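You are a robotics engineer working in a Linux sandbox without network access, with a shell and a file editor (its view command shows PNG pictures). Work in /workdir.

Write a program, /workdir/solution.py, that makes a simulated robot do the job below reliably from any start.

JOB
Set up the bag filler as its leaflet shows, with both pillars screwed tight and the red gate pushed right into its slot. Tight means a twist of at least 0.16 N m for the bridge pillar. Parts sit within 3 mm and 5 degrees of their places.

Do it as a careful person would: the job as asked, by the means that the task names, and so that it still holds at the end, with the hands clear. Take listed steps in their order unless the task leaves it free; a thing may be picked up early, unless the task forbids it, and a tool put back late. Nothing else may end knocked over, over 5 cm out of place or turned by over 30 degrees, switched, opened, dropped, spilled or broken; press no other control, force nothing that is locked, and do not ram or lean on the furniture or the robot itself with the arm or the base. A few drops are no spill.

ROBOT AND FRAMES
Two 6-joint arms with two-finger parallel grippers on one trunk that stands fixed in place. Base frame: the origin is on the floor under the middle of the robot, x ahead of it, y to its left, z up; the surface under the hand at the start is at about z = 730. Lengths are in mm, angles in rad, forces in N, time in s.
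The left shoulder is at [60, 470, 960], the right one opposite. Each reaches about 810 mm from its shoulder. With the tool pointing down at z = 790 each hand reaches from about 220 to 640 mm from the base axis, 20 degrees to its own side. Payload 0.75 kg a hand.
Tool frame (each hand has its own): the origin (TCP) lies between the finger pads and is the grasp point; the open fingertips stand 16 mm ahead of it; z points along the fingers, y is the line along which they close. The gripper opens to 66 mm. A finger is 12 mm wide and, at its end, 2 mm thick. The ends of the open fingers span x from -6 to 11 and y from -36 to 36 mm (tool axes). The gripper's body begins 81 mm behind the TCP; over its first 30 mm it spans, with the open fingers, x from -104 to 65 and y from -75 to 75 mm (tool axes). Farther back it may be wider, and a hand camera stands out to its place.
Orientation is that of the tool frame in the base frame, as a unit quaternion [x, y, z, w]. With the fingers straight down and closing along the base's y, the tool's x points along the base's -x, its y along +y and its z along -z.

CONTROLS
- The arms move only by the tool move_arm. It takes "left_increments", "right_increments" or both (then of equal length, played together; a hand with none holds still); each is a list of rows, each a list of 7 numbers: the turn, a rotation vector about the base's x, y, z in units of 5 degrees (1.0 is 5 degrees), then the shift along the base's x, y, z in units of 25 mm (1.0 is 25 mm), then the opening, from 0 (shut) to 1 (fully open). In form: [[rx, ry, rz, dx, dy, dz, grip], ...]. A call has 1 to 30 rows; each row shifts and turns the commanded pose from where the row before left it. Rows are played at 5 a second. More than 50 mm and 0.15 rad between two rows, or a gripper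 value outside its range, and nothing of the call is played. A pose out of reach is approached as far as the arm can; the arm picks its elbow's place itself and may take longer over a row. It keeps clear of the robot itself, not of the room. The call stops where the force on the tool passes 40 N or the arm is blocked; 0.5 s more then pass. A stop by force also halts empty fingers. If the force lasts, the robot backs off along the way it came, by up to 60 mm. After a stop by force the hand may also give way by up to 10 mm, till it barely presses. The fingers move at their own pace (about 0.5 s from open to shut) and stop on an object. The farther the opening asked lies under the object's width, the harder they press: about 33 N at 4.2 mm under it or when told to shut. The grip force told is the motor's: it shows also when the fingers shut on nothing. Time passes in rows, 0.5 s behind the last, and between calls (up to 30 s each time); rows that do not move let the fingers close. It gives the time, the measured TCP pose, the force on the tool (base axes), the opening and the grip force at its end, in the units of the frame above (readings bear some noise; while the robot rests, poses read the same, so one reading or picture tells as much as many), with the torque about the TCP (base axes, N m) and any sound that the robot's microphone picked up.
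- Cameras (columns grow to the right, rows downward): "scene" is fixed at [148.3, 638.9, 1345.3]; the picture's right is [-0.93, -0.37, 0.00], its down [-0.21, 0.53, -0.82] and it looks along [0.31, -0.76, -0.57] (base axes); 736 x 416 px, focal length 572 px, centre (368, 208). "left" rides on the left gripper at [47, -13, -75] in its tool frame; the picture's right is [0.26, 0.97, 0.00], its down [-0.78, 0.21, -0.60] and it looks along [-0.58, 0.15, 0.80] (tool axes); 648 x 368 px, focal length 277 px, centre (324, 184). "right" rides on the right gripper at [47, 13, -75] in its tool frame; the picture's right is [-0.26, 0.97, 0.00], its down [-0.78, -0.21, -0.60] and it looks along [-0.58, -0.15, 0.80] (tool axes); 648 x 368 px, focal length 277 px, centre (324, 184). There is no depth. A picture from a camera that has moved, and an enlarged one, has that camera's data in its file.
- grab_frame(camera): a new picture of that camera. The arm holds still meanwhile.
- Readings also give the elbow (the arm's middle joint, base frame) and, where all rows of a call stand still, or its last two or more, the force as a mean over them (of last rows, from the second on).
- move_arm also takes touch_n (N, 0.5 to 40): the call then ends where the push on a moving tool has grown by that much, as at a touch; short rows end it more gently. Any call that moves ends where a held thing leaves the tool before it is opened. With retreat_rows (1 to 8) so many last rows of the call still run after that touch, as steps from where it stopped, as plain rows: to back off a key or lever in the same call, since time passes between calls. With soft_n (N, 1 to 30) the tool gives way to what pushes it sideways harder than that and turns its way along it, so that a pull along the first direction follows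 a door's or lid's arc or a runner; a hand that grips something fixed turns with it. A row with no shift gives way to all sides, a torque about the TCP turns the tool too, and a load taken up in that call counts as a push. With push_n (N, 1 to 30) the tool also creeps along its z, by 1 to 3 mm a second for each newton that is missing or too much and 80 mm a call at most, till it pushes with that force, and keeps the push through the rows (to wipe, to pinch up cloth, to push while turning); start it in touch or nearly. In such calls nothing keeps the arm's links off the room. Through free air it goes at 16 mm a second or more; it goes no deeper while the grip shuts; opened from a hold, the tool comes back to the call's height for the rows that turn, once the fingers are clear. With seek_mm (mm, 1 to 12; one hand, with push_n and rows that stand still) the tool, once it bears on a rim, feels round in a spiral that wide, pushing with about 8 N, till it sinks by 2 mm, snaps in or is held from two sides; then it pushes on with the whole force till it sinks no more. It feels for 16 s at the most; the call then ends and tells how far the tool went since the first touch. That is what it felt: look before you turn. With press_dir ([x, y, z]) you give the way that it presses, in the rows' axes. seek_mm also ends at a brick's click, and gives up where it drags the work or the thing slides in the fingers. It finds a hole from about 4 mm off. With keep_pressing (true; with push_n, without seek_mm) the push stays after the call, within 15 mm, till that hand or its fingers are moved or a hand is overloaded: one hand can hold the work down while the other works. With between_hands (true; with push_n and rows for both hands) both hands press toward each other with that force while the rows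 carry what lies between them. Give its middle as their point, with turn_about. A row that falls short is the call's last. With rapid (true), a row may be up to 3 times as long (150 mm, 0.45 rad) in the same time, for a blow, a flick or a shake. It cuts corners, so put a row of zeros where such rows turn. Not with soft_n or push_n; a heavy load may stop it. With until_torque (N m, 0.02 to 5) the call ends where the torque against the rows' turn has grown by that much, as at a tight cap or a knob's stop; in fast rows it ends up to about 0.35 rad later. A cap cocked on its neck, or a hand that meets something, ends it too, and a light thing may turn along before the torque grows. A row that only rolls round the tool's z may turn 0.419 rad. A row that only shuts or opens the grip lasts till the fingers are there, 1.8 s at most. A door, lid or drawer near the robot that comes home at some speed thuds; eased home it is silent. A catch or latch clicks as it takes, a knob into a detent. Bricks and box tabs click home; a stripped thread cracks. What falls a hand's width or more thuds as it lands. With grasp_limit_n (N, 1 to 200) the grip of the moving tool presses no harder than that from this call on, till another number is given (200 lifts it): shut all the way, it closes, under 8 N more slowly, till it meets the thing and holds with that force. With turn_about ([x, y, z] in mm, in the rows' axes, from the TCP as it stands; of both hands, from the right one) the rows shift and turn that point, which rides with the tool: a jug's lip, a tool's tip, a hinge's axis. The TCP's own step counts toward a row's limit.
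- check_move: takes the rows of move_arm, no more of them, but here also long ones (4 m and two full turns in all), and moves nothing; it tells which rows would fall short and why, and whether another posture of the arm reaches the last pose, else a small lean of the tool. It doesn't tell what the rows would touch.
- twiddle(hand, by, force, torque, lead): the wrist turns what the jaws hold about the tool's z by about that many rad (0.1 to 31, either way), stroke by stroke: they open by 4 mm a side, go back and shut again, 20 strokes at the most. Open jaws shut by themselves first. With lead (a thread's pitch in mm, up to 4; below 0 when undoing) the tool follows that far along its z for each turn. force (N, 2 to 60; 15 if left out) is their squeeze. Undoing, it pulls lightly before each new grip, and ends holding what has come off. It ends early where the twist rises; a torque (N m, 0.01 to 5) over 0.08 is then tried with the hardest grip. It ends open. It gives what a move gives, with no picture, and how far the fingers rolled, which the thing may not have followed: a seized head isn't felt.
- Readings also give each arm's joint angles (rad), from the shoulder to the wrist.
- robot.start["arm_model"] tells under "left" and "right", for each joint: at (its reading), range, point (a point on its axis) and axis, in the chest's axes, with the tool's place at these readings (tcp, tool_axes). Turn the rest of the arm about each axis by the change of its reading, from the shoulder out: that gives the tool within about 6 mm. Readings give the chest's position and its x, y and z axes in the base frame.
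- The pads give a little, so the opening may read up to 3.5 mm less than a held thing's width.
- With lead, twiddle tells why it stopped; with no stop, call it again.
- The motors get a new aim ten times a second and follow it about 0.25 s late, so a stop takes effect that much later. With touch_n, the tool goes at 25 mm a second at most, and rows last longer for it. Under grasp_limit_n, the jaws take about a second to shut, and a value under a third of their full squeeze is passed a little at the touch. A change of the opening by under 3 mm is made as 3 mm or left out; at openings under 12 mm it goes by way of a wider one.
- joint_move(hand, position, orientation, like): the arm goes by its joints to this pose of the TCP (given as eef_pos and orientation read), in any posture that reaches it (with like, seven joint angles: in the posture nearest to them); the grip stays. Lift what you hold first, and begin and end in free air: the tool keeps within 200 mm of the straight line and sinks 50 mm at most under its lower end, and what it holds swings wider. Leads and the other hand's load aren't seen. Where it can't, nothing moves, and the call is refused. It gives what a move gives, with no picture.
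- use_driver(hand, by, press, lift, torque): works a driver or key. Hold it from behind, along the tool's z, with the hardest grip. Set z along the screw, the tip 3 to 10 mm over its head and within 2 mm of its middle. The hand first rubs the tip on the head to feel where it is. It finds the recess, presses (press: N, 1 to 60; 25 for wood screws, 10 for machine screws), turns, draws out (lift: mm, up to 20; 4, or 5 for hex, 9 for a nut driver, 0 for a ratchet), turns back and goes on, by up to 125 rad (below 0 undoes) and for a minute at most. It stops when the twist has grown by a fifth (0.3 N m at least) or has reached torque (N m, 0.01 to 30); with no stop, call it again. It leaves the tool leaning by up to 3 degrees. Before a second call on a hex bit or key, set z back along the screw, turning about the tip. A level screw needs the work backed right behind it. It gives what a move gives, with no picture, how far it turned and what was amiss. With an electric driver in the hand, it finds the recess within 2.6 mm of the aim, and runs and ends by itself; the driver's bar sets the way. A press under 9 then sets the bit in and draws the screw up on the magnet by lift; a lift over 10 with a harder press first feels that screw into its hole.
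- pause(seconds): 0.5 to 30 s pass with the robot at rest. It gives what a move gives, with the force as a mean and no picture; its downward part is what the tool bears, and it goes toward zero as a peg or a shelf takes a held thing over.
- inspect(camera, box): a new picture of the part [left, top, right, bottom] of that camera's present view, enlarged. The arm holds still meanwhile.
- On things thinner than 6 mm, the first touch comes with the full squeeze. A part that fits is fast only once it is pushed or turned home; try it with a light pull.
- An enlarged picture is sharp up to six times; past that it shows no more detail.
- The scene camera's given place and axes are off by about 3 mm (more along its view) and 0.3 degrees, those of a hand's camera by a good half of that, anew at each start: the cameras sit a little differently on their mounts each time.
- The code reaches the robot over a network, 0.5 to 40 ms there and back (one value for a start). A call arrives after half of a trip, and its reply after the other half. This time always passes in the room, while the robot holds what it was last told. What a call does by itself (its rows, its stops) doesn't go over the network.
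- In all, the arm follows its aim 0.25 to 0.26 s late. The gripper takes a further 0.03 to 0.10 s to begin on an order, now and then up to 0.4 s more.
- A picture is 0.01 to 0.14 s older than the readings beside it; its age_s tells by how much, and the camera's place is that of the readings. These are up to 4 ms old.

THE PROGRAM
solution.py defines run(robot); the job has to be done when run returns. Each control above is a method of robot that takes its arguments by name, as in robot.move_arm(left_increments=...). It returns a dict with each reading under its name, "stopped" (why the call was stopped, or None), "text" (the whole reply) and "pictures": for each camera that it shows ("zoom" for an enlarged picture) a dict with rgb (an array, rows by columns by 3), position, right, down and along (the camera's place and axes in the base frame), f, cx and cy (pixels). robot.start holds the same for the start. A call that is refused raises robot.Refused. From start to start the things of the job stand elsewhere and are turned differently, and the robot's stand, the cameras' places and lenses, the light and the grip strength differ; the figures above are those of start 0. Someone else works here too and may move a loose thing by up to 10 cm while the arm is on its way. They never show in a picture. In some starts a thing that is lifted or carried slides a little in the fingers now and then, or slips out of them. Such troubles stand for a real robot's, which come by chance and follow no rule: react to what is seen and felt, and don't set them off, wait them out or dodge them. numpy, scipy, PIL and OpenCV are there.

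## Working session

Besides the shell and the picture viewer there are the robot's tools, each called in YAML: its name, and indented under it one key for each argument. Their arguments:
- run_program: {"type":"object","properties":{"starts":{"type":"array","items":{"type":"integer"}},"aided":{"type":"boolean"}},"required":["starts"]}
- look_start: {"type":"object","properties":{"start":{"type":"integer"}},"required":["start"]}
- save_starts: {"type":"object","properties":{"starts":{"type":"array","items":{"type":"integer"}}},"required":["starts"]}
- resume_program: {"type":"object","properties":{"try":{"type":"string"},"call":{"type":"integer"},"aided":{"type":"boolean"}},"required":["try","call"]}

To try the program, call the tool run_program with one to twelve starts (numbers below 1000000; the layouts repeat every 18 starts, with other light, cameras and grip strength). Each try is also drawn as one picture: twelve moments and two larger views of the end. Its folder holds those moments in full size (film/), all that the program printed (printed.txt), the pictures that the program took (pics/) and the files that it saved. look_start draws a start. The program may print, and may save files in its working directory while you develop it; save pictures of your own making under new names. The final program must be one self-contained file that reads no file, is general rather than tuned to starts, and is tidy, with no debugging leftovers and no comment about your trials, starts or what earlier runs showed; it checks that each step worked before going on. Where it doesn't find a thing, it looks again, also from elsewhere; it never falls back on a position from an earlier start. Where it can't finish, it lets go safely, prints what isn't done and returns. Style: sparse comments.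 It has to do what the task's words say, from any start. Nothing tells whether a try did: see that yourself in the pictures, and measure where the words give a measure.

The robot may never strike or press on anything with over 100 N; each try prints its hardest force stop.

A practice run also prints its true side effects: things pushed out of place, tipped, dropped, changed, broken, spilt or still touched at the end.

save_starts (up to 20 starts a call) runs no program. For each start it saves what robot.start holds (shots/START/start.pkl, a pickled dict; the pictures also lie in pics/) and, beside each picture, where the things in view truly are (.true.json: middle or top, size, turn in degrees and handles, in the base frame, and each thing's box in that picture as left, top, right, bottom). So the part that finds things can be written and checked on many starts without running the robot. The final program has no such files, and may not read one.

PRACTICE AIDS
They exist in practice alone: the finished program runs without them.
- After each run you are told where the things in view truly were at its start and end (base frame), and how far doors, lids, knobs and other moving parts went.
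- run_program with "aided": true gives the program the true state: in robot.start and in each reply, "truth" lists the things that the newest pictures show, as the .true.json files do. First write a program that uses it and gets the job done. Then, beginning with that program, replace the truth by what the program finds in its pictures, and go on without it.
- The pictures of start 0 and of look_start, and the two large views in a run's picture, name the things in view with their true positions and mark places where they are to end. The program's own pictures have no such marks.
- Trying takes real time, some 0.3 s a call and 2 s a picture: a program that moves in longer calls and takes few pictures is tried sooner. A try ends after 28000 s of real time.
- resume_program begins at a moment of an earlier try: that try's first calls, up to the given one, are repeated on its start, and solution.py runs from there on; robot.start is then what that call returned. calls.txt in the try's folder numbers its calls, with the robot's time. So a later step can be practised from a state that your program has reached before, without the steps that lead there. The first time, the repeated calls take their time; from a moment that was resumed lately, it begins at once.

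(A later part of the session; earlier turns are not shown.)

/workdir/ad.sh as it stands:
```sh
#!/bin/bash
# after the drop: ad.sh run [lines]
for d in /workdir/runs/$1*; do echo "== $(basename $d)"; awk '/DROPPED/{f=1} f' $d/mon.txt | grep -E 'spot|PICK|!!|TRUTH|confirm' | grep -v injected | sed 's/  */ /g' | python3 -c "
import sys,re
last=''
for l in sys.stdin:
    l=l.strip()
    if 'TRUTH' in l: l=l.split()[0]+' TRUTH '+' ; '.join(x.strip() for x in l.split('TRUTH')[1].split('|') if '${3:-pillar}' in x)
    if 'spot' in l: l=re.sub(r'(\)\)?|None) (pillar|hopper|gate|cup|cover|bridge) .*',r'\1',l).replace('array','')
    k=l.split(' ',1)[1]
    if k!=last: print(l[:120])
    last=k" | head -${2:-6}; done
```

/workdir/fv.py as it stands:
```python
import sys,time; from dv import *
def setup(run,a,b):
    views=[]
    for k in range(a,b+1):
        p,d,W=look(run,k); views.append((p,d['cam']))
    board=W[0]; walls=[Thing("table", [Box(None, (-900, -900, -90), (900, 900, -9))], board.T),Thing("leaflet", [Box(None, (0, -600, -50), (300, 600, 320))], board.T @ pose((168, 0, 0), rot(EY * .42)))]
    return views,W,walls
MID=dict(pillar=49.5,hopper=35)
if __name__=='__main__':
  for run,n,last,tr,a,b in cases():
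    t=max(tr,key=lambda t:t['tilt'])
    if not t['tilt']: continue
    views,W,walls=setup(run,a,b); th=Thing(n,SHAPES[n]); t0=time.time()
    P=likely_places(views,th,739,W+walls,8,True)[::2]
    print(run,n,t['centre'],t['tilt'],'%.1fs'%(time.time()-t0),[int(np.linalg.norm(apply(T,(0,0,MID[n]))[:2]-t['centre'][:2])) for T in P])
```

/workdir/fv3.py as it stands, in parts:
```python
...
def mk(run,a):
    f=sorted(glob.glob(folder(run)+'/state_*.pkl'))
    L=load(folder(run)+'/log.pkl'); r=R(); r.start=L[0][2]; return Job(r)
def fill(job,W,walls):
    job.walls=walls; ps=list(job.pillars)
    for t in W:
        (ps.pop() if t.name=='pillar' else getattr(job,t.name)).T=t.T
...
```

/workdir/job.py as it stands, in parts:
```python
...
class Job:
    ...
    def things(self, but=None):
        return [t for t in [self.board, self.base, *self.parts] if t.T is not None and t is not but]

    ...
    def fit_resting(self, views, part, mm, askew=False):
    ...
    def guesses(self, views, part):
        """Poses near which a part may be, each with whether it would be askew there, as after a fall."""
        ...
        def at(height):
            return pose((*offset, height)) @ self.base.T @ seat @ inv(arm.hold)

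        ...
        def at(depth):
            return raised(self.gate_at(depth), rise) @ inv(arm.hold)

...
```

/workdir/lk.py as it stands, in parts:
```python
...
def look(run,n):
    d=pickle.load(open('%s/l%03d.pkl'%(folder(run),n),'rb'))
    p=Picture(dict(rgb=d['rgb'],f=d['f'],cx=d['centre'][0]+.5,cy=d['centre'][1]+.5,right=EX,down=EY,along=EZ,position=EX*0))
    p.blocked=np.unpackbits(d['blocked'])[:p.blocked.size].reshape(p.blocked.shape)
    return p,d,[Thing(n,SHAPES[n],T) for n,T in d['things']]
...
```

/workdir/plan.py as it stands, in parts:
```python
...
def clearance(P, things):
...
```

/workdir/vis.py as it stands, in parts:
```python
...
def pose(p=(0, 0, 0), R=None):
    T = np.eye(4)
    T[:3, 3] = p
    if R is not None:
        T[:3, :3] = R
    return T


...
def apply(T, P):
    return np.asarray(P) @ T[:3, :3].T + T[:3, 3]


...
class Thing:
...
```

run_program:
  starts: [1,2,3,4,5,6]
  aided: true

```text
start 1: the program ran to its end; ended at 940 s after 777 calls; force stops 0; side effects: none; picture: runs/066_start1/film.png
truly, at the start (base frame, mm): catch cup middle [401.0, 70.0, 758.0], turned -46.0 degrees; hopper bridge middle [362.0, -74.0, 759.0], turned -4.0 degrees; slide gate middle [406.0, 178.0, 763.0], turned -90.0 degrees; button hopper middle [540.0, -240.0, 782.0], turned -90.0 degrees; hopper cover middle [358.0, -227.0, 754.0], turned 60.0 degrees; bridge pillar middle [550.0, 165.0, 788.0], turned -90.0 degrees; bridge pillar middle [550.0, 105.0, 788.0], turned -90.0 degrees; filler board middle [450.0, -50.0, 744.0], turned -90.0 degrees; filler base middle [510.0, -50.0, 753.0], turned -90.0 degrees
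truly, at the end (base frame, mm): catch cup middle [510.0, -50.0, 774.0], turned -87.0 degrees; hopper bridge middle [505.0, -50.0, 840.0], turned -90.0 degrees; slide gate middle [490.0, -50.0, 854.0], turned -90.0 degrees; button hopper middle [510.0, -50.0, 882.0], turned 140.0 degrees; hopper cover middle [509.0, -51.0, 925.0], turned 120.0 degrees; bridge pillar middle [509.0, -118.0, 805.0], turned -128.0 degrees; bridge pillar middle [510.0, 18.0, 805.0], turned -102.0 degrees
The bag filler is set up.

start 2: the program ran to its end; ended at 2260 s after 1025 calls; force stops 0; side effects: none; picture: runs/066_start2/film.png
truly, at the start (base frame, mm): catch cup middle [370.0, 53.0, 758.0], turned -90.0 degrees; hopper bridge middle [297.0, 6.0, 758.0], turned -94.0 degrees; slide gate middle [355.0, 128.0, 763.0], turned -90.0 degrees; button hopper middle [490.0, -290.0, 782.0], turned -90.0 degrees; hopper cover middle [283.0, -206.0, 754.0], turned -161.0 degrees; bridge pillar middle [500.0, 115.0, 788.0], turned -90.0 degrees; bridge pillar middle [500.0, 55.0, 788.0], turned -90.0 degrees; filler board middle [400.0, -100.0, 744.0], turned -90.0 degrees; filler base middle [460.0, -100.0, 753.0], turned -90.0 degrees; bag filler leaflet middle [695.0, -14.0, 863.0], turned -93.0 degrees
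truly, at the end (base frame, mm): catch cup middle [461.0, -98.0, 774.0], turned -128.0 degrees; hopper bridge middle [456.0, -98.0, 840.0], turned -90.0 degrees; slide gate middle [442.0, -98.0, 854.0], turned -90.0 degrees; button hopper middle [534.0, -242.0, 778.0], turned -45.0 degrees; hopper cover middle [284.0, -205.0, 754.0], turned -161.0 degrees; bridge pillar middle [461.0, -31.0, 805.0], turned -102.0 degrees; bridge pillar middle [461.0, -167.0, 805.0], turned -128.0 degrees; filler board middle [401.0, -99.0, 744.0], turned -90.0 degrees; filler base middle [461.0, -99.0, 753.0], turned -90.0 degrees
Not done: the hopper, the cover (not found: hopper).

start 3: the program ran to its end; ended at 804 s after 589 calls; force stops 0; side effects: none; picture: runs/066_start3/film.png
truly, at the start (base frame, mm): catch cup middle [370.0, 153.0, 758.0], turned -90.0 degrees; hopper bridge middle [320.0, 0.0, 760.0], turned -90.0 degrees; slide gate middle [356.0, 228.0, 763.0], turned -90.0 degrees; button hopper middle [490.0, -190.0, 782.0], turned -90.0 degrees; hopper cover middle [350.0, -190.0, 754.0], turned -90.0 degrees; bridge pillar middle [500.0, 215.0, 788.0], turned -90.0 degrees; bridge pillar middle [500.0, 155.0, 788.0], turned -90.0 degrees; filler board middle [400.0, 0.0, 744.0], turned -90.0 degrees; filler base middle [460.0, 0.0, 753.0], turned -90.0 degrees; bag filler leaflet middle [696.0, 85.0, 863.0], turned -85.0 degrees
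truly, at the end (base frame, mm): catch cup middle [461.0, 0.0, 774.0], turned -110.0 degrees; hopper bridge middle [456.0, 0.0, 840.0], turned -90.0 degrees; slide gate middle [442.0, 0.0, 854.0], turned -90.0 degrees; button hopper middle [461.0, 1.0, 882.0], turned -153.0 degrees; hopper cover middle [462.0, 1.0, 925.0], turned -42.0 degrees; bridge pillar middle [460.0, 68.0, 805.0], turned -104.0 degrees; bridge pillar middle [460.0, -68.0, 805.0], turned -142.0 degrees
The bag filler is set up.

start 4: the program ran to its end; ended at 910 s after 750 calls; force stops 0; side effects: none; picture: runs/066_start4/film.png
truly, at the start (base frame, mm): catch cup middle [420.0, 153.0, 758.0], turned -90.0 degrees; hopper bridge middle [370.0, 0.0, 760.0], turned -90.0 degrees; slide gate middle [406.0, 228.0, 763.0], turned -90.0 degrees; button hopper middle [540.0, -190.0, 782.0], turned -90.0 degrees; hopper cover middle [379.0, -180.0, 754.0], turned 103.0 degrees; bridge pillar middle [550.0, 215.0, 788.0], turned -90.0 degrees; bridge pillar middle [550.0, 155.0, 788.0], turned -90.0 degrees; filler board middle [450.0, 0.0, 744.0], turned -90.0 degrees; filler base middle [510.0, 0.0, 753.0], turned -90.0 degrees
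truly, at the end (base frame, mm): catch cup middle [512.0, -2.0, 774.0], turned -156.0 degrees; hopper bridge middle [506.0, -2.0, 840.0], turned -90.0 degrees; slide gate middle [492.0, -2.0, 854.0], turned -90.0 degrees; button hopper middle [511.0, -2.0, 882.0], turned 62.0 degrees; hopper cover middle [511.0, -1.0, 925.0], turned -161.0 degrees; bridge pillar middle [511.0, 66.0, 805.0], turned -111.0 degrees; bridge pillar middle [511.0, -70.0, 805.0], turned -154.0 degrees
The bag filler is set up.

start 5: the program ran to its end; ended at 1049 s after 873 calls; force stops 0; side effects: none; picture: runs/066_start5/film.png
truly, at the start (base frame, mm): catch cup middle [420.0, 103.0, 758.0], turned -90.0 degrees; hopper bridge middle [370.0, -50.0, 760.0], turned -90.0 degrees; slide gate middle [406.0, 178.0, 763.0], turned -90.0 degrees; button hopper middle [540.0, -240.0, 782.0], turned -90.0 degrees; hopper cover middle [330.0, -206.0, 754.0], turned -163.0 degrees; bridge pillar middle [550.0, 165.0, 788.0], turned -90.0 degrees; bridge pillar middle [550.0, 105.0, 788.0], turned -90.0 degrees; filler board middle [450.0, -50.0, 744.0], turned -90.0 degrees; filler base middle [510.0, -50.0, 753.0], turned -90.0 degrees; bag filler leaflet middle [736.0, -89.0, 863.0], turned -86.0 degrees
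truly, at the end (base frame, mm): catch cup middle [509.0, -49.0, 774.0], turned -111.0 degrees; hopper bridge middle [504.0, -50.0, 840.0], turned -90.0 degrees; slide gate middle [490.0, -49.0, 854.0], turned -90.0 degrees; button hopper middle [509.0, -50.0, 882.0], turned 80.0 degrees; hopper cover middle [510.0, -50.0, 925.0], turned -91.0 degrees; bridge pillar middle [510.0, -118.0, 805.0], turned -143.0 degrees; bridge pillar middle [508.0, 18.0, 805.0], turned -99.0 degrees
The bag filler is set up.

start 6: the program ran to its end; ended at 954 s after 736 calls; force stops 0; side effects: none; picture: runs/066_start6/film.png
truly, at the start (base frame, mm): catch cup middle [478.0, 44.0, 758.0], turned -121.0 degrees; hopper bridge middle [370.0, -100.0, 760.0], turned -90.0 degrees; slide gate middle [406.0, 128.0, 763.0], turned -90.0 degrees; button hopper middle [540.0, -290.0, 782.0], turned -90.0 degrees; hopper cover middle [400.0, -273.0, 754.0], turned 113.0 degrees; bridge pillar middle [550.0, 115.0, 788.0], turned -90.0 degrees; bridge pillar middle [550.0, 55.0, 788.0], turned -90.0 degrees; filler board middle [450.0, -100.0, 744.0], turned -90.0 degrees; filler base middle [510.0, -100.0, 753.0], turned -90.0 degrees
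truly, at the end (base frame, mm): catch cup middle [510.0, -99.0, 774.0], turned -147.0 degrees; hopper bridge middle [505.0, -99.0, 840.0], turned -90.0 degrees; slide gate middle [491.0, -99.0, 854.0], turned -91.0 degrees; button hopper middle [609.0, -278.0, 764.0], turned -101.0 degrees; hopper cover middle [400.0, -273.0, 754.0], turned 113.0 degrees; bridge pillar middle [509.0, -168.0, 805.0], turned -142.0 degrees; bridge pillar middle [510.0, -32.0, 805.0], turned -95.0 degrees; filler board middle [450.0, -100.0, 744.0], turned -90.0 degrees
Not done: the hopper, the cover (no arm can carry the hopper to its place).
```

```bash
cd /workdir && ./ad.sh 066 14 hopper
```

```text
== 066_start1
684 TRUTH hopper [570, -352] y129 t62 z699
695 spot hopper (([ 561. , -324.58, 741.84]), -60)
695 PICK hopper 1 right t42 w3 az-59>35 to [518. -49. 847.] cost 1.8
737 confirm hopper [ 1.05 -0.04 -0.11 0.04 -0.15 -0. ] hopper 0.97/104 hopper 0.97/104 hopper 0.97/104
738 TRUTH hopper [510, -50] y230 t0 z847
738 PICK cover 1 right t24 w23 az-12>47 to [518. -49. 910.] cost 3.4
774 confirm cover [ 0.29 -1.34 -0.13 0.18 -0.05 -0. ] cover 0.73/101 cover 0.73/101 cover 0.73/101
775 TRUTH 
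777 TRUTH hopper [510, -50] y230 t0 z847
== 066_start2
610 TRUTH hopper [534, -242] y45 t82 z714
621 spot hopper None
661 !! survey Trouble not found: hopper
662 TRUTH hopper [534, -242] y45 t82 z714
672 spot hopper None
712 !! survey Trouble not found: hopper
713 TRUTH hopper [534, -242] y45 t82 z714
722 spot hopper None
763 !! survey Trouble not found: hopper
764 TRUTH hopper [534, -242] y45 t82 z714
773 spot hopper None
814 !! survey Trouble not found: hopper
815 TRUTH hopper [534, -242] y45 t82 z714
824 spot hopper None
== 066_start3
477 TRUTH hopper [437, -207] y38 t82 z728
488 spot hopper (([ 462.68, -188.56, 773.48]), -143)
488 PICK hopper 1 right t42 w3 az132>47 to [459. -3. 847.] cost 2.3
532 confirm hopper [-0.46 0.58 0.18 0.02 0.03 0. ] hopper 0.98/112 hopper 0.96/109 hopper 0.96/109
533 TRUTH hopper [461, 1] y-63 t0 z847
533 PICK cover 1 right t24 w23 az0>48 to [459. -3. 910.] cost 3.7
585 confirm cover [ 0.89 0.91 0.49 0.05 -0.04 0. ] cover 0.70/95 cover 0.71/97 cover 0.70/95
586 TRUTH 
589 TRUTH hopper [461, 1] y-63 t0 z847
== 066_start4
658 TRUTH hopper [519, -247] y10 t82 z727
669 spot hopper (([ 540.41, -213.89, 774.18]), -120)
669 PICK hopper 1 right t42 w3 az-177>47 to [515. 2. 847.] cost 0.9
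708 confirm hopper [ 0.25 -1.32 0.38 -0.02 0.12 0. ] hopper 0.96/163 hopper 0.97/165 hopper 0.97/165
709 TRUTH hopper [511, -2] y152 t0 z847
709 PICK cover 1 right t36 w23 az-48>48 to [515. 2. 910.] cost 5.2
746 confirm cover [ 0.45 0.17 -0.05 0.2 0.09 0. ] cover 0.66/81 cover 0.66/81 cover 0.66/81
747 TRUTH 
750 TRUTH hopper [511, -2] y152 t0 z847
== 066_start5
780 TRUTH hopper [485, -257] y-11 t82 z715
791 spot hopper (([ 523.79, -255.55, 773.53]), -180)
791 PICK hopper 1 right t42 w3 az-123>48 to [513. -47. 847.] cost 1.1
832 confirm hopper [-0.19 0.75 0.24 0.22 0.05 0. ] hopper 0.88/92 hopper 0.88/92 hopper 0.87/90
833 TRUTH hopper [509, -50] y169 t0 z847
833 PICK cover 1 right t24 w23 az-23>48 to [513. -48. 910.] cost 3.4
869 confirm cover [ 0.51 -0.18 0.19 0.13 0.18 -0. ] cover 0.70/97 cover 0.71/98 cover 0.70/97
870 TRUTH 
873 TRUTH hopper [509, -50] y170 t0 z847
== 066_start6
697 TRUTH hopper [609, -278] y-11 t71 z696
708 spot hopper (([ 561.76, -279.14, 752.34]), -1)
708 !! bring Trouble no arm can carry the hopper to its place
709 TRUTH hopper [609, -278] y-11 t71 z696
711 !! bring Trouble no arm can carry the hopper to its place
712 TRUTH hopper [609, -278] y-11 t71 z696
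714 !! bring Trouble no arm can carry the hopper to its place
715 TRUTH hopper [609, -278] y-11 t71 z696
717 !! bring Trouble no arm can carry the hopper to its place
718 TRUTH hopper [609, -278] y-11 t71 z696
720 !! bring Trouble no arm can carry the hopper to its place
721 TRUTH hopper [609, -278] y-11 t71 z696
723 !! bring Trouble no arm can carry the hopper to its place
724 TRUTH hopper [609, -278] y-11 t71 z696
```

```bash
cd /workdir && cat lk.py && cat fv3.py && sed -n 425,490p vis.py && grep -n "look" runs/066_start2/mon.txt | awk '$1>=609 && $1<=661' | cut -c1-70
```

```text
"""offline access to stored looks: python3 lk.py run n [scale [x0 y0 x1 y1]] -> tmp/a.png"""
import sys,glob; from dev import *; from vis import *; from geo import draw,savem
def folder(run): return sorted(glob.glob('/workdir/runs/%s*'%run),key=len)[0]
def look(run,n):
    d=pickle.load(open('%s/l%03d.pkl'%(folder(run),n),'rb'))
    p=Picture(dict(rgb=d['rgb'],f=d['f'],cx=d['centre'][0]+.5,cy=d['centre'][1]+.5,right=EX,down=EY,along=EZ,position=EX*0))
    p.blocked=np.unpackbits(d['blocked'])[:p.blocked.size].reshape(p.blocked.shape)
    return p,d,[Thing(n,SHAPES[n],T) for n,T in d['things']]
if __name__=='__main__':
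    s=float(sys.argv[3]) if len(sys.argv)>3 else 1; ims=[]
    for n in sys.argv[2].split(','):
        p,d,W=look(sys.argv[1],int(n)); im=draw(p,d['cam'],W,s)
        if len(sys.argv)>4:
            x0,y0,x1,y1=(int(int(v)*s) for v in sys.argv[4:8]); im=im[y0:y1,x0:x1]
        ims.append(im)
    savem(ims,'/workdir/tmp/a.png',min(len(ims),max(1,int(1900//ims[0].shape[1]))))
from fv import *
import job as J; from job import *
class R: pass
def mk(run,a):
    f=sorted(glob.glob(folder(run)+'/state_*.pkl'))
    L=load(folder(run)+'/log.pkl'); r=R(); r.start=L[0][2]; return Job(r)
def fill(job,W,walls):
    job.walls=walls; ps=list(job.pillars)
    for t in W:
        (ps.pop() if t.name=='pillar' else getattr(job,t.name)).T=t.T
if __name__=='__main__':
  for run,n,last,tr,a,b in cases(sys.argv[1].split(',')):
    t=max(tr,key=lambda t:t['tilt'])
    views,W,walls=setup(run,a,b); job=mk(run,a); fill(job,W,walls); part=job.pillars[0] if n=='pillar' else getattr(job,n)
    if part.T is not None: continue
    part.last=last; t0=time.time()
    job.spot(views,part)
    if part.T is None: print(run,n,t['centre'],t['tilt'],'none %.0fs'%(time.time()-t0)); continue
    s=''; t1=time.time()
    if t['tilt'] or tip_of(part.T)>.1:
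        seat=dict(pillar=(0,-68,21),gate=(-18,0,103),**{k:v[0] for k,v in SEATS.items()})[n]
        things=job.obstacles(part)
        if n=='hopper': things=[t_ for t_ in things if t_.name not in('bridge','cup','gate','pillar')]+[Thing('bridge',SHAPES['bridge'],job.base.T@pose((0,0,82)))]
        c,st=plan_move(job.arms,part,job.base.T@pose(seat),job.board,things)
        s='%.1f '%c+' ; '.join('%s t%d w%d'%(x.arm.side,round(np.degrees(np.arccos(np.clip(-x.tool[2,2],-1,1)))),x.grip.width) for x in st or [])+' %.0fs'%(time.time()-t1)
    print(run,n,t['centre'],t['tilt'],'->',apply(part.T,EZ*LEVELS[n]*.55).round(),round(np.degrees(tip_of(part.T))),'%.0fs'%(t1-t0),s)
        mount = nudge(mount, x)
    return mount if np.mean((np.abs(offsets[S.argmax(1)]) < 1) & (S.max(1) > 10)) > .6 else None


TINTS = {BLUE: (-1, 0, 1), RED: (1, -1, 0), YELLOW: (0, 1, -1)}
# The height within each thing at which its footprint is the easiest to spot from above.
LEVELS = dict(base=12, pillar=81, cup=37, bridge=25, gate=1.5, hopper=69, cover=8.5)
# The same for the parts that topple, and how they lie then.
LYING = dict(pillar=(14, pose((-48, 0, 12), rot(EY * np.pi / 2))), hopper=(32, pose((-38, 0, 13.3), rot(EY * 1.1))))


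def tip_of(T):
    return np.arccos(np.clip(T[2, 2], -1, 1))


def fallen(T):
    return bool(tip_of(T) > .5)


def likely_places(views, thing, floor, others, count, lying=False, step=2.0):
    """Matches a thing's footprint against the pictures, warped to a view from above."""
    level, rest = LYING[thing.name] if lying else (LEVELS[thing.name], np.eye(4))
    colour, disc = thing.shape[0].colour, thing.round and not lying
    X, Y = np.meshgrid(np.arange(140, 720, step), np.arange(-540, 440, step))
    W = np.dstack([X, Y, np.full(X.shape, floor + level)])

    def streaks(image):
        g = np.dstack([cv2.Sobel(image, cv2.CV_32F, *d) / 8 for d in ((1, 0), (0, 1))]) @ np.array([1, 1j])
        return g * g / (np.abs(g) ** 2 + 9)

    total, cover = np.zeros(X.shape, complex), np.full(X.shape, .3)
    for pic, cam in views:
        C = apply(inv(cam), W)
        uv = pic.project(C)
        seen = (C[..., 2] > 20) & (uv > 3).all(2) & (uv < pic.size - 4).all(2) & (pic.sample(pic.blocked, uv) == 0)
        rgb = pic.sample(pic.soft, uv)
        total += seen * (np.clip(rgb @ TINTS[colour] / (rgb.mean(2) + 20), 0, 1) if colour in TINTS else streaks(rgb.mean(2)))
        cover += seen
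    taken = np.zeros(X.shape, bool)
    for other in others:
        if other.T is not None and other is not thing and (other.name in LEVELS or other.name == "leaflet"):
            at = np.dstack([X, Y, np.full(X.shape, other.T[2, 3] + LEVELS.get(other.name, 60))])
            taken |= other.distance(at.reshape(-1, 3)).reshape(X.shape) < 4
    image = total / cover * ~taken
    span = np.arange(-120, 121, step) if not thing.round else np.arange(-60, 61, step)
    patch = np.dstack([*np.meshgrid(span, span), np.full((len(span),) * 2, level)])
    yaws = [0.0] if disc else np.radians(np.arange(-90, 270 if lying else 90, 7.5))
    scores = []
    for yaw in yaws:
        d = Thing("", thing.shape, flat(0, 0, 0, yaw) @ rest).distance(patch.reshape(-1, 3)).reshape(patch.shape[:2])
        if colour in TINTS:
            inside, around = d <= 0, (d > 4) & (d < 14)
            kernel = inside / inside.sum() - .7 * around / around.sum()
        else:
            kernel = np.conj(streaks(cv2.GaussianBlur((d <= 0) * np.float32(20), (0, 0), .7)))
        scores.append(cv2.filter2D(image.real, -1, kernel.real + 0.0, borderType=cv2.BORDER_CONSTANT)
                      - cv2.filter2D(image.imag, -1, kernel.imag + 0.0, borderType=cv2.BORDER_CONSTANT))
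    best, turn = np.where(taken, -1, np.max(scores, axis=0)), np.argmax(scores, axis=0)
    places = []
    for _ in range(count):
        k = np.unravel_index(best.argmax(), best.shape)
        places += [flat(X[k], Y[k], floor, yaws[turn[k]] + half) @ rest for half in ([0] if disc else [0, np.pi])]
        best[np.hypot(X - X[k], Y - Y[k]) < 25] = -1
    return places
64:  83     look 21 r [ 460.9 -169.3  829.4] surp [ 0.01 -0.   -0.01 -
609: 976    look 254 r [ 471.9 -363.2  989.7] surp [-0.02 -0.01 -0.04 
610: 978    look 255 r [ 403.2 -293.3  990.8] surp [ 0.01 -0.02  0.02 
612: 980    look 256 r [ 340.4 -234.3  988.2] surp [ 0.06 -0.03 -0.   
613: 982    look 257 r [ 342.7 -363.3  988.7] surp [ 0.01  0.02 -0.02 
614: 984    look 258 r [ 456.3 -113.9  986.1] surp [ 0.04 -0.01  0.04 
616: 986    look 259 r [ 269.7 -291.9  989.9] surp [-0.06 -0.02  0.01 
617: 988    look 260 r [ 290.5 -165.1  987.1] surp [-0.04 -0.01 -0.01 
618: 990    look 261 r [ 340.6 -103.6  989.1] surp [ 0.    0.03  0.   
620: 992    look 262 r [ 212.6 -231.4  991. ] surp [-0.01 -0.01 -0.03 
621: 994    look 263 r [ 212.2 -365.   988.7] surp [-0.    0.03 -0.02 
622: 997    look 264 r [290.9 -43.5 986.2] surp [-0.05 -0.01  0.   -0.
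624:1000    look 265 l [427.5  74.6 986.7] surp [-0.02  0.02 -0.02  0.
625:1003    look 266 r [ 211.1 -104.6  988.1] surp [ 0.03  0.02 -0.01 
626:1006    look 267 l [340.5  26.8 987.8] surp [-0.02  0.04 -0.04  0.
628:1008    look 268 l [401.9  86.4 988.2] surp [ 0.01 -0.02 -0.01 -0.
629:1010    look 269 l [209.8  26.4 988.4] surp [ 0.01  0.02 -0.02 -0.
630:1013    look 270 l [270.8  86.8 990.4] surp [-0.01  0.02 -0.   -0.
632:1015    look 271 l [470.9 156.9 988.1] surp [ 0.03 -0.01  0.    0.
633:1017    look 272 l [339.7 156.9 988.9] surp [ 0.    0.01 -0.    0.
634:1019    look 273 l [212.9 158.4 989.8] surp [-0.    0.01 -0.04 -0.
```

```bash
cd /workdir && cat plan.py
```

```text
from arm import *
from collections import namedtuple
from functools import lru_cache

PAD = np.array([2.0, 0.0, 8.0])
LIFT = 45.0
Grip = namedtuple("Grip", "point heading width opening tilts", defaults=[range(0, 43, 6)])
Stage = namedtuple("Stage", "cost arm grip tool pick place")
GRIPS = dict(pillar=[Grip((0, 0, 62), 0, 24, 44)],
             cup=[Grip((0, 0, 28), 0, 51, 66)] + [Grip((0, side * 24.4, 31), 0, 2, 16) for side in (-1, 1)],
             bridge=[Grip((0, 0, 34), side * np.pi / 2, 46, 64) for side in (-1, 1)],
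             gate=[Grip((-33.4, 0, 16), 0, 24, 42)],
             hopper=[Grip((0, side * 40.5, 62), 0, 3, 20) for side in (-1, 1)], cover=[Grip((0, 0, 24), 0, 23, 44)])
FALLEN_GRIPS = dict(pillar=[Grip((-4.5, 0, 52), 0, 24, 44, range(42, 139, 12))],
                    hopper=[Grip((0, 0, 14), 0, 36, 54, range(66, 115, 6))])
HAND = [Box(None, (-33, -76, -108), (33, 76, -79)), Box(None, (-12, -76, -79), (18, 76, -71)), Box(None, (33, -28, -100), (66, 28, -70)),
        Box(None, (-112, -28, -150), (-33, 28, -92)), Box(None, (-42, -35, -235), (42, 35, -108))]


def grid(lo, hi, step):
    axes = [np.linspace(a, b, int((b - a) / step) + 2) for a, b in zip(lo, hi)]
    return np.stack(np.meshgrid(*axes), -1).reshape(-1, len(axes))


@lru_cache(None)
def hand_points(opening):
    points = [P[box.distance(P) > -.1] for box, step in zip(HAND, (11, 9, 11, 16, 24)) for P in [grid(box.lo, box.hi, step)]]
    for z in np.r_[np.arange(-80, -10, 10), np.arange(-14, 17, 6)]:
        lo = np.interp(z, (-62, -44, 0, 16), (-33, -28, -7, -6)), 0
        hi = np.interp(z, (-52, -44, 16), (31, 23, 11)), np.interp(z, (-66, -44, -18, 16), (27, 22, 17, 3))
        P = np.insert(grid(lo, hi, 12), 2, z, axis=1) + EY * opening / 2
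        points += [P, P * [1, -1, 1]]
    return np.vstack(points)


@lru_cache(None)
def part_points(name):
    P = grid((-46, -86, 0), (46, 86, 100), 5)
    return P[np.abs(Thing(name, SHAPES[name], np.eye(4)).distance(P)) < 1.8][::2]


def clearance(P, things):
    P = P[P[:, 2] < BOARD_TOP + 290]
    best = 50.0
    for thing in things:
        near = P if thing.name not in LEVELS else P[np.linalg.norm(P - thing.T[:3, 3] - EZ * 35, axis=1) < 125 + best]
        if len(near):
            best = min(best, thing.distance(near).min())
    return best


def tool_on(grip, tilt):
    """The tool's pose in the frame of the part that it grips."""
    return pose(grip.point, aim(grip.heading, tilt)) @ pose(-PAD)


def raised(T, by):
    return pose(EZ * by) @ T


def strain(arm, T):
    """How awkward a pose, and the way straight up from it, is for an arm; inf if out of reach."""
    T = nudge(T, -arm.offset)
    stretch = np.linalg.norm(raised(T, LIFT)[:3, 3] - T[:3, 2] * arm.hand - arm.shoulder)
    q = arm.joints(T) if stretch < REACH else None
    if q is None or q[4] < .4 or (q < arm.limits[:, 0] + .2).any() or (q > arm.limits[:, 1] - .2).any():
        return np.inf
    return (max(stretch - 545, 0) / 30) ** 2 + .5 * q[3] ** 2 + .15 * q[5] ** 2


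def crowding(T, opening, things):
    room = min(clearance(apply(raised(T, by), hand_points(opening)), things) for by in (0, LIFT * .6))
    return (max(11 - room, 0) / 5) ** 2 if room > 3.5 else np.inf


def best_turn(arm, T, thing, grip, tool, things, bound):
    """The easiest way for an arm to be at a part; round ones can be taken from any side."""
    options = [T @ flat(0, 0, 0, a) for a in (np.radians(np.arange(0, 360, 12)) if thing.round else [0])]
    best = bound, None
    for cost, k in sorted((strain(arm, option @ tool), k) for k, option in enumerate(options)):
        if cost >= best[0]:
            break
        cost += crowding(options[k] @ tool, grip.opening, things)
        if cost < best[0]:
            best = cost, options[k]
    return best


def plan_stage(arms, thing, start, end, things, bound=14.0):
    """The best arm and grip to carry a part from one pose to another without letting go."""
    best, grips, easiest = Stage(bound, *[None] * 5), GRIPS[thing.name], 0
    if fallen(start):
        grips, easiest = grips + FALLEN_GRIPS.get(thing.name, []), (tip_of(start) + tip_of(end)) / 2
    for grip in grips:
        for tilt in np.radians(grip.tilts):
            tool, lean = tool_on(grip, tilt), ((tilt - easiest) / .42) ** 2
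            for arm in arms:
                first, place = best_turn(arm, end, thing, grip, tool, things, best.cost - lean)
                if place is not None:
                    second, pick = best_turn(arm, start, thing, grip, tool, things, best.cost - lean - first)
                    if pick is not None:
                        best = Stage(lean + first + second, arm, grip, tool, pick, place)
    return best if best.arm else None


def free_spots(thing, board, things, lying):
    """Poses in which a part can be stood on the board, or laid down with its top toward the robot."""
    if thing.name == "bridge":
        return [board.T @ flat(-75, 0, 2)]
    if thing.name == "hopper" and not lying:
        return [board.T @ flat(90, -190, 8)]
    rest, yaws, step = (LYING[thing.name][1], np.radians(range(90, 271, 45)), 40) if lying else (np.eye(4), [0], 20)
    shadow = apply(rest, part_points(thing.name)[::3]) * [1, 1, 0] + EZ * 19
    spots = [board.T @ flat(x, y, 0, yaw) for x, y in grid((-115, -225), (115, 225), step) for yaw in yaws]
    return [T @ rest for T in spots if clearance(apply(T, shadow), things) > 18.5]


def plan_move(arms, thing, end, board, things):
    """One stage, or two with the part set down between them."""
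    direct = plan_stage(arms, thing, thing.T, end, things)
    best = (direct.cost, [direct]) if direct else (24.0, None)
    if best[0] > 5:
        lying = thing.name in LYING and fallen(thing.T)
        spots = sorted(free_spots(thing, board, things, lying),
                       key=lambda T: max(np.linalg.norm((T[:3, 3] - arm.shoulder)[:2]) for arm in arms))
        tried = []
        for spot in spots:
            if len(tried) < (40 if lying else 8) and all(np.linalg.norm(spot[:3, 3] - other) > 35 for other in tried):
                tried.append(spot[:3, 3])
                second = plan_stage(arms, thing, spot, end, things, best[0] - 4)
                first = second and plan_stage(arms, thing, thing.T, spot, things, best[0] - 4 - second.cost)
                if first:
                    best = first.cost + second.cost + 4, [first, second]
    return best


def plan_strokes(arms, seat, things):
    """The arm, the lean and the range of headings with which to screw a pillar down."""
    grip, best = GRIPS["pillar"][0], (np.inf,)
    for tilt in np.radians(np.arange(0, 43, 4)):
        tool = tool_on(grip, tilt)
        for arm in arms:
            outward = np.arctan2(*(seat[:3, 3] - arm.shoulder)[1::-1]) - yaw_of(seat)
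            headings = outward + np.radians(np.arange(85, -86, -10))
            poses = [seat @ flat(0, 0, 0, a) @ tool for a in headings]
            if (tilt / .3) ** 2 >= best[0]:
                continue
            costs = [strain(arm, T) for T in poses]
            costs = [c + crowding(T, 40, things) if c < np.inf else c for c, T in zip(costs, poses)]
            for i in range(len(poses)):
                for j in range(i + 4, len(poses)):
                    sweep = headings[i] - headings[j]
                    cost = (tilt / .3) ** 2 + max(costs[i:j + 1]) + 4 / sweep + sweep * np.sin(tilt)
                    if cost < best[0]:
                        best = cost, arm, tool, headings[i], sweep
    if len(best) == 1:
        raise Trouble("no arm can turn the pillar")
    return best[1:]


def in_reach(arm, T, reach=REACH - 6):
    """The pose, drawn in toward the shoulder if it has to be."""
    w = T[:3, 3] - arm.offset[:3] - rot(-arm.offset[3:]) @ T[:3, 2] * arm.hand - arm.shoulder
    spare = np.sqrt(max(reach ** 2 - w[2] ** 2, 1)) / np.hypot(*w[:2]) - 1
    return pose(w * [1, 1, 0] * min(spare, 0)) @ T


def plan_route(arm, goal, things):
    """Joint angles up, across and down to a pose, as low as leaves room."""
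    start = arm.pose
    points = hand_points(int(arm.width))
    if arm.held:
        points = np.vstack([points, apply(arm.hold, part_points(arm.held.name))])
    ends = [(T[:3, 3], clearance(apply(T, points), things)) for T in (start, goal)]
    best = -np.inf, None
    for z in min(start[2, 3], goal[2, 3]) + np.arange(0, 300, 25):
        corners = [start] + [in_reach(arm, raised(T, z - T[2, 3])) if z > T[2, 3] + 1 else T for T in (start, goal)] + [goal]
        qs, poses = [], []
        for k, (A, B) in enumerate(zip(corners, corners[1:])):
            if k == 1:
                qa, qb = arm.joints_for(A), arm.joints_for(B)
                n = int(max(np.linalg.norm(A[:3, 3] - B[:3, 3]) / 22, np.abs(qb - qa).max() / .11)) + 1
                leg = [qa + (qb - qa) * (1 - np.cos(np.pi * (i + 1) / (n + 1))) / (1 - np.cos(np.pi * n / (n + 1))) for i in range(n)]
            else:
                leg = [arm.joints_for(T) for T in between(A, B, 16)] if A is not B else []
            qs += leg
        poses = [nudge(arm.forward(q), arm.error(q)) for q in qs]
        spare = min(clearance(apply(T, points), things)
                    - min(18, *(room - 2 + .1 * np.linalg.norm(T[:3, 3] - at) for at, room in ends)) for T in poses)
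        if spare > best[0] + .5:
            best = spare, qs
        if spare >= 0:
            break
    if best[0] < -10:
        raise Trouble("the %s arm has no free way" % arm.side)
    return best[1]
```

```bash
cd /workdir && python3 lk.py 066_start2 254,255,256,258 1.4
```

```text
(no output)
```

View /workdir/tmp/a.png

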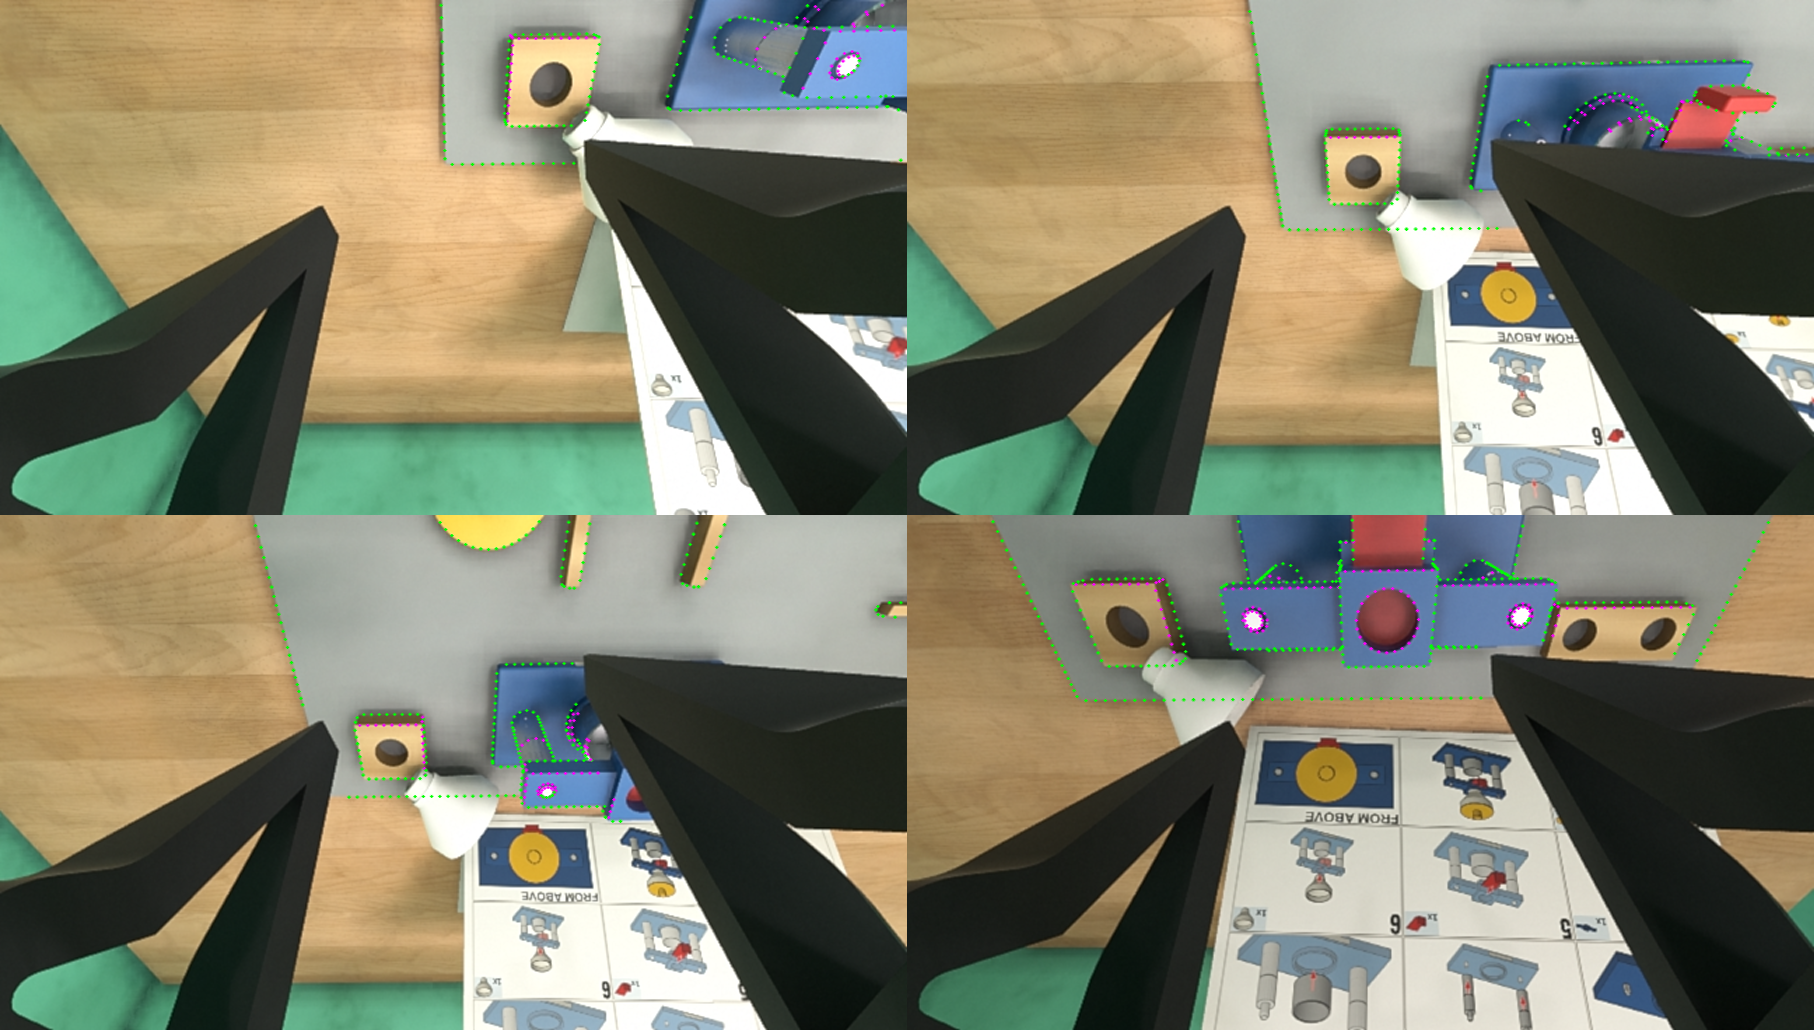

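```bash
cd /workdir && cat fv.py | head -40 && cat > fv6.py <<'E'
from fv3 import *
import lk
run=sys.argv[1]; ns=range(int(sys.argv[2]),int(sys.argv[3])+1); at=np.array(eval(sys.argv[4]))
views=[]
for n in ns:
    p,d,W=lk.look(run,n); views.append((p,d['cam']))
job=mk(run,0); B=[t for t in W if t.name=='board'][0].T
walls=[Thing("table", [Box(None, (-900, -900, -90), (900, 900, -9))], B),Thing("leaflet", [Box(None, (0, -600, -50), (300, 600, 320))], B @ pose((168, 0, 0), rot(EY * .42)))]
fill(job,W,walls); part=job.hopper; part.T=None; part.last=B@pose((90,-190,60))
for T,askew in job.guesses(views,part):
    c=apply(T,EZ*35)
    if np.linalg.norm(c[:2]-at[:2])<60:
        part.T=T; s=job.fit_resting(views,part,8 if askew else 6,askew); s2=job.fit_resting(views,part,4,askew)
        print(askew,c.round(),T[:3,2].round(2),'%.2f/%d %.2f/%d'%(*s,*s2),apply(part.T,EZ*35).round(),part.T[:3,2].round(2), round(clearance(apply(part.T, [EZ * LEVELS[part.name]]), job.things(part)[1:])),round(clearance(part.T[None,:3,3],walls[1:])))
E
python3 fv6.py 066_start2 254 259 534,-242
```

```text
import sys,time; from dv import *
def setup(run,a,b):
    views=[]
    for k in range(a,b+1):
        p,d,W=look(run,k); views.append((p,d['cam']))
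    board=W[0]; walls=[Thing("table", [Box(None, (-900, -900, -90), (900, 900, -9))], board.T),Thing("leaflet", [Box(None, (0, -600, -50), (300, 600, 320))], board.T @ pose((168, 0, 0), rot(EY * .42)))]
    return views,W,walls
MID=dict(pillar=49.5,hopper=35)
if __name__=='__main__':
  for run,n,last,tr,a,b in cases():
    t=max(tr,key=lambda t:t['tilt'])
    if not t['tilt']: continue
    views,W,walls=setup(run,a,b); th=Thing(n,SHAPES[n]); t0=time.time()
    P=likely_places(views,th,739,W+walls,8,True)[::2]
    print(run,n,t['centre'],t['tilt'],'%.1fs'%(time.time()-t0),[int(np.linalg.norm(apply(T,(0,0,MID[n]))[:2]-t['centre'][:2])) for T in P])
True [ 555. -238.  768.] [-0.86  0.23  0.45] 0.35/192 0.35/192 [ 552. -241.  777.] [-0.81  0.16  0.57] 50 -3
True [ 555. -238.  768.] [-0.96  0.26  0.14] 0.37/208 0.34/195 [ 563. -242.  780.] [-0.94  0.15  0.3 ] 50 -11
True [ 555. -238.  768.] [-0.55  0.15  0.83] 0.43/210 0.43/209 [ 567. -232.  755.] [-0.55  0.17  0.82] 50 -21
True [ 541. -234.  768.] [ 0.86 -0.23  0.45] 0.37/114 0.39/121 [ 537. -221.  776.] [ 0.95 -0.13  0.26] 50 50
True [ 541. -234.  768.] [ 0.96 -0.26  0.14] 0.35/116 0.41/134 [ 531. -226.  778.] [0.98 0.17 0.12] 50 50
True [ 541. -234.  768.] [ 0.55 -0.15  0.83] 0.34/197 0.33/189 [ 544. -220.  772.] [ 0.03 -0.17  0.99] 50 24
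True [ 483. -249.  768.] [-0.12  0.88  0.45] 0.36/221 0.36/218 [ 475. -243.  767.] [-0.01  0.88  0.48] 33 50
True [ 483. -249.  768.] [-0.13  0.98  0.14] 0.38/151 0.38/140 [ 494. -237.  756.] [-0.08  1.    0.03] 7 50
True [ 483. -249.  768.] [-0.07  0.56  0.83] 0.23/126 0.27/143 [ 473. -245.  740.] [-0.01  0.46  0.89] 36 50
True [ 481. -235.  768.] [ 0.12 -0.88  0.45] 0.25/85 0.20/63 [ 464. -230.  744.] [ 0.13 -0.99 -0.06] 50 50
True [ 481. -235.  768.] [ 0.13 -0.98  0.14] 0.38/155 0.35/127 [ 503. -231.  765.] [-0.04 -0.97 -0.25] 50 50
True [ 481. -235.  768.] [ 0.07 -0.56  0.83] 0.35/237 0.32/189 [ 465. -234.  768.] [ 0.46 -0.75  0.48] 50 50
True [ 568. -217.  768.] [ 0.23 -0.86  0.45] 0.44/154 0.41/121 [ 559. -220.  763.] [ 0.5  -0.86  0.14] 50 33
True [ 568. -217.  768.] [ 0.26 -0.96  0.14] 0.43/155 0.43/145 [ 549. -226.  766.] [ 0.48 -0.87  0.14] 50 43
True [ 568. -217.  768.] [ 0.15 -0.55  0.83] 0.37/195 0.39/204 [ 556. -212.  770.] [-0.22 -0.54  0.82] 50 7
True [ 572. -231.  768.] [-0.23  0.86  0.45] 0.31/158 0.30/148 [ 583. -222.  783.] [-0.15  0.86  0.49] 50 -6
True [ 572. -231.  768.] [-0.26  0.96  0.14] 0.29/91 0.30/91 [ 572. -240.  762.] [0.17 0.97 0.16] 50 10
True [ 572. -231.  768.] [-0.15  0.55  0.83] 0.41/225 0.40/214 [ 561. -237.  759.] [-0.29  0.5   0.82] 50 -5
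True [ 484. -215.  768.] [ 0.82 -0.34  0.45] 0.29/74 0.33/79 [ 490. -211.  749.] [ 0.91 -0.33  0.24] 28 50
True [ 484. -215.  768.] [ 0.91 -0.38  0.14] 0.32/95 0.29/74 [ 473. -219.  750.] [ 0.99 -0.05  0.1 ] 24 50
True [ 484. -215.  768.] [ 0.52 -0.22  0.83] 0.36/200 0.39/203 [ 482. -217.  762.] [ 0.86 -0.26  0.44] 37 50
True [ 496. -221.  768.] [-0.82  0.34  0.45] 0.27/156 0.27/153 [ 497. -225.  754.] [-0.72  0.09  0.69] 34 40
True [ 496. -221.  768.] [-0.91  0.38  0.14] 0.27/169 0.33/198 [ 493. -236.  759.] [-0.7   0.38  0.6 ] 37 47
True [ 496. -221.  768.] [-0.52  0.22  0.83] 0.33/165 0.30/146 [ 499. -221.  742.] [-0.67 -0.1   0.73] 30 33
```

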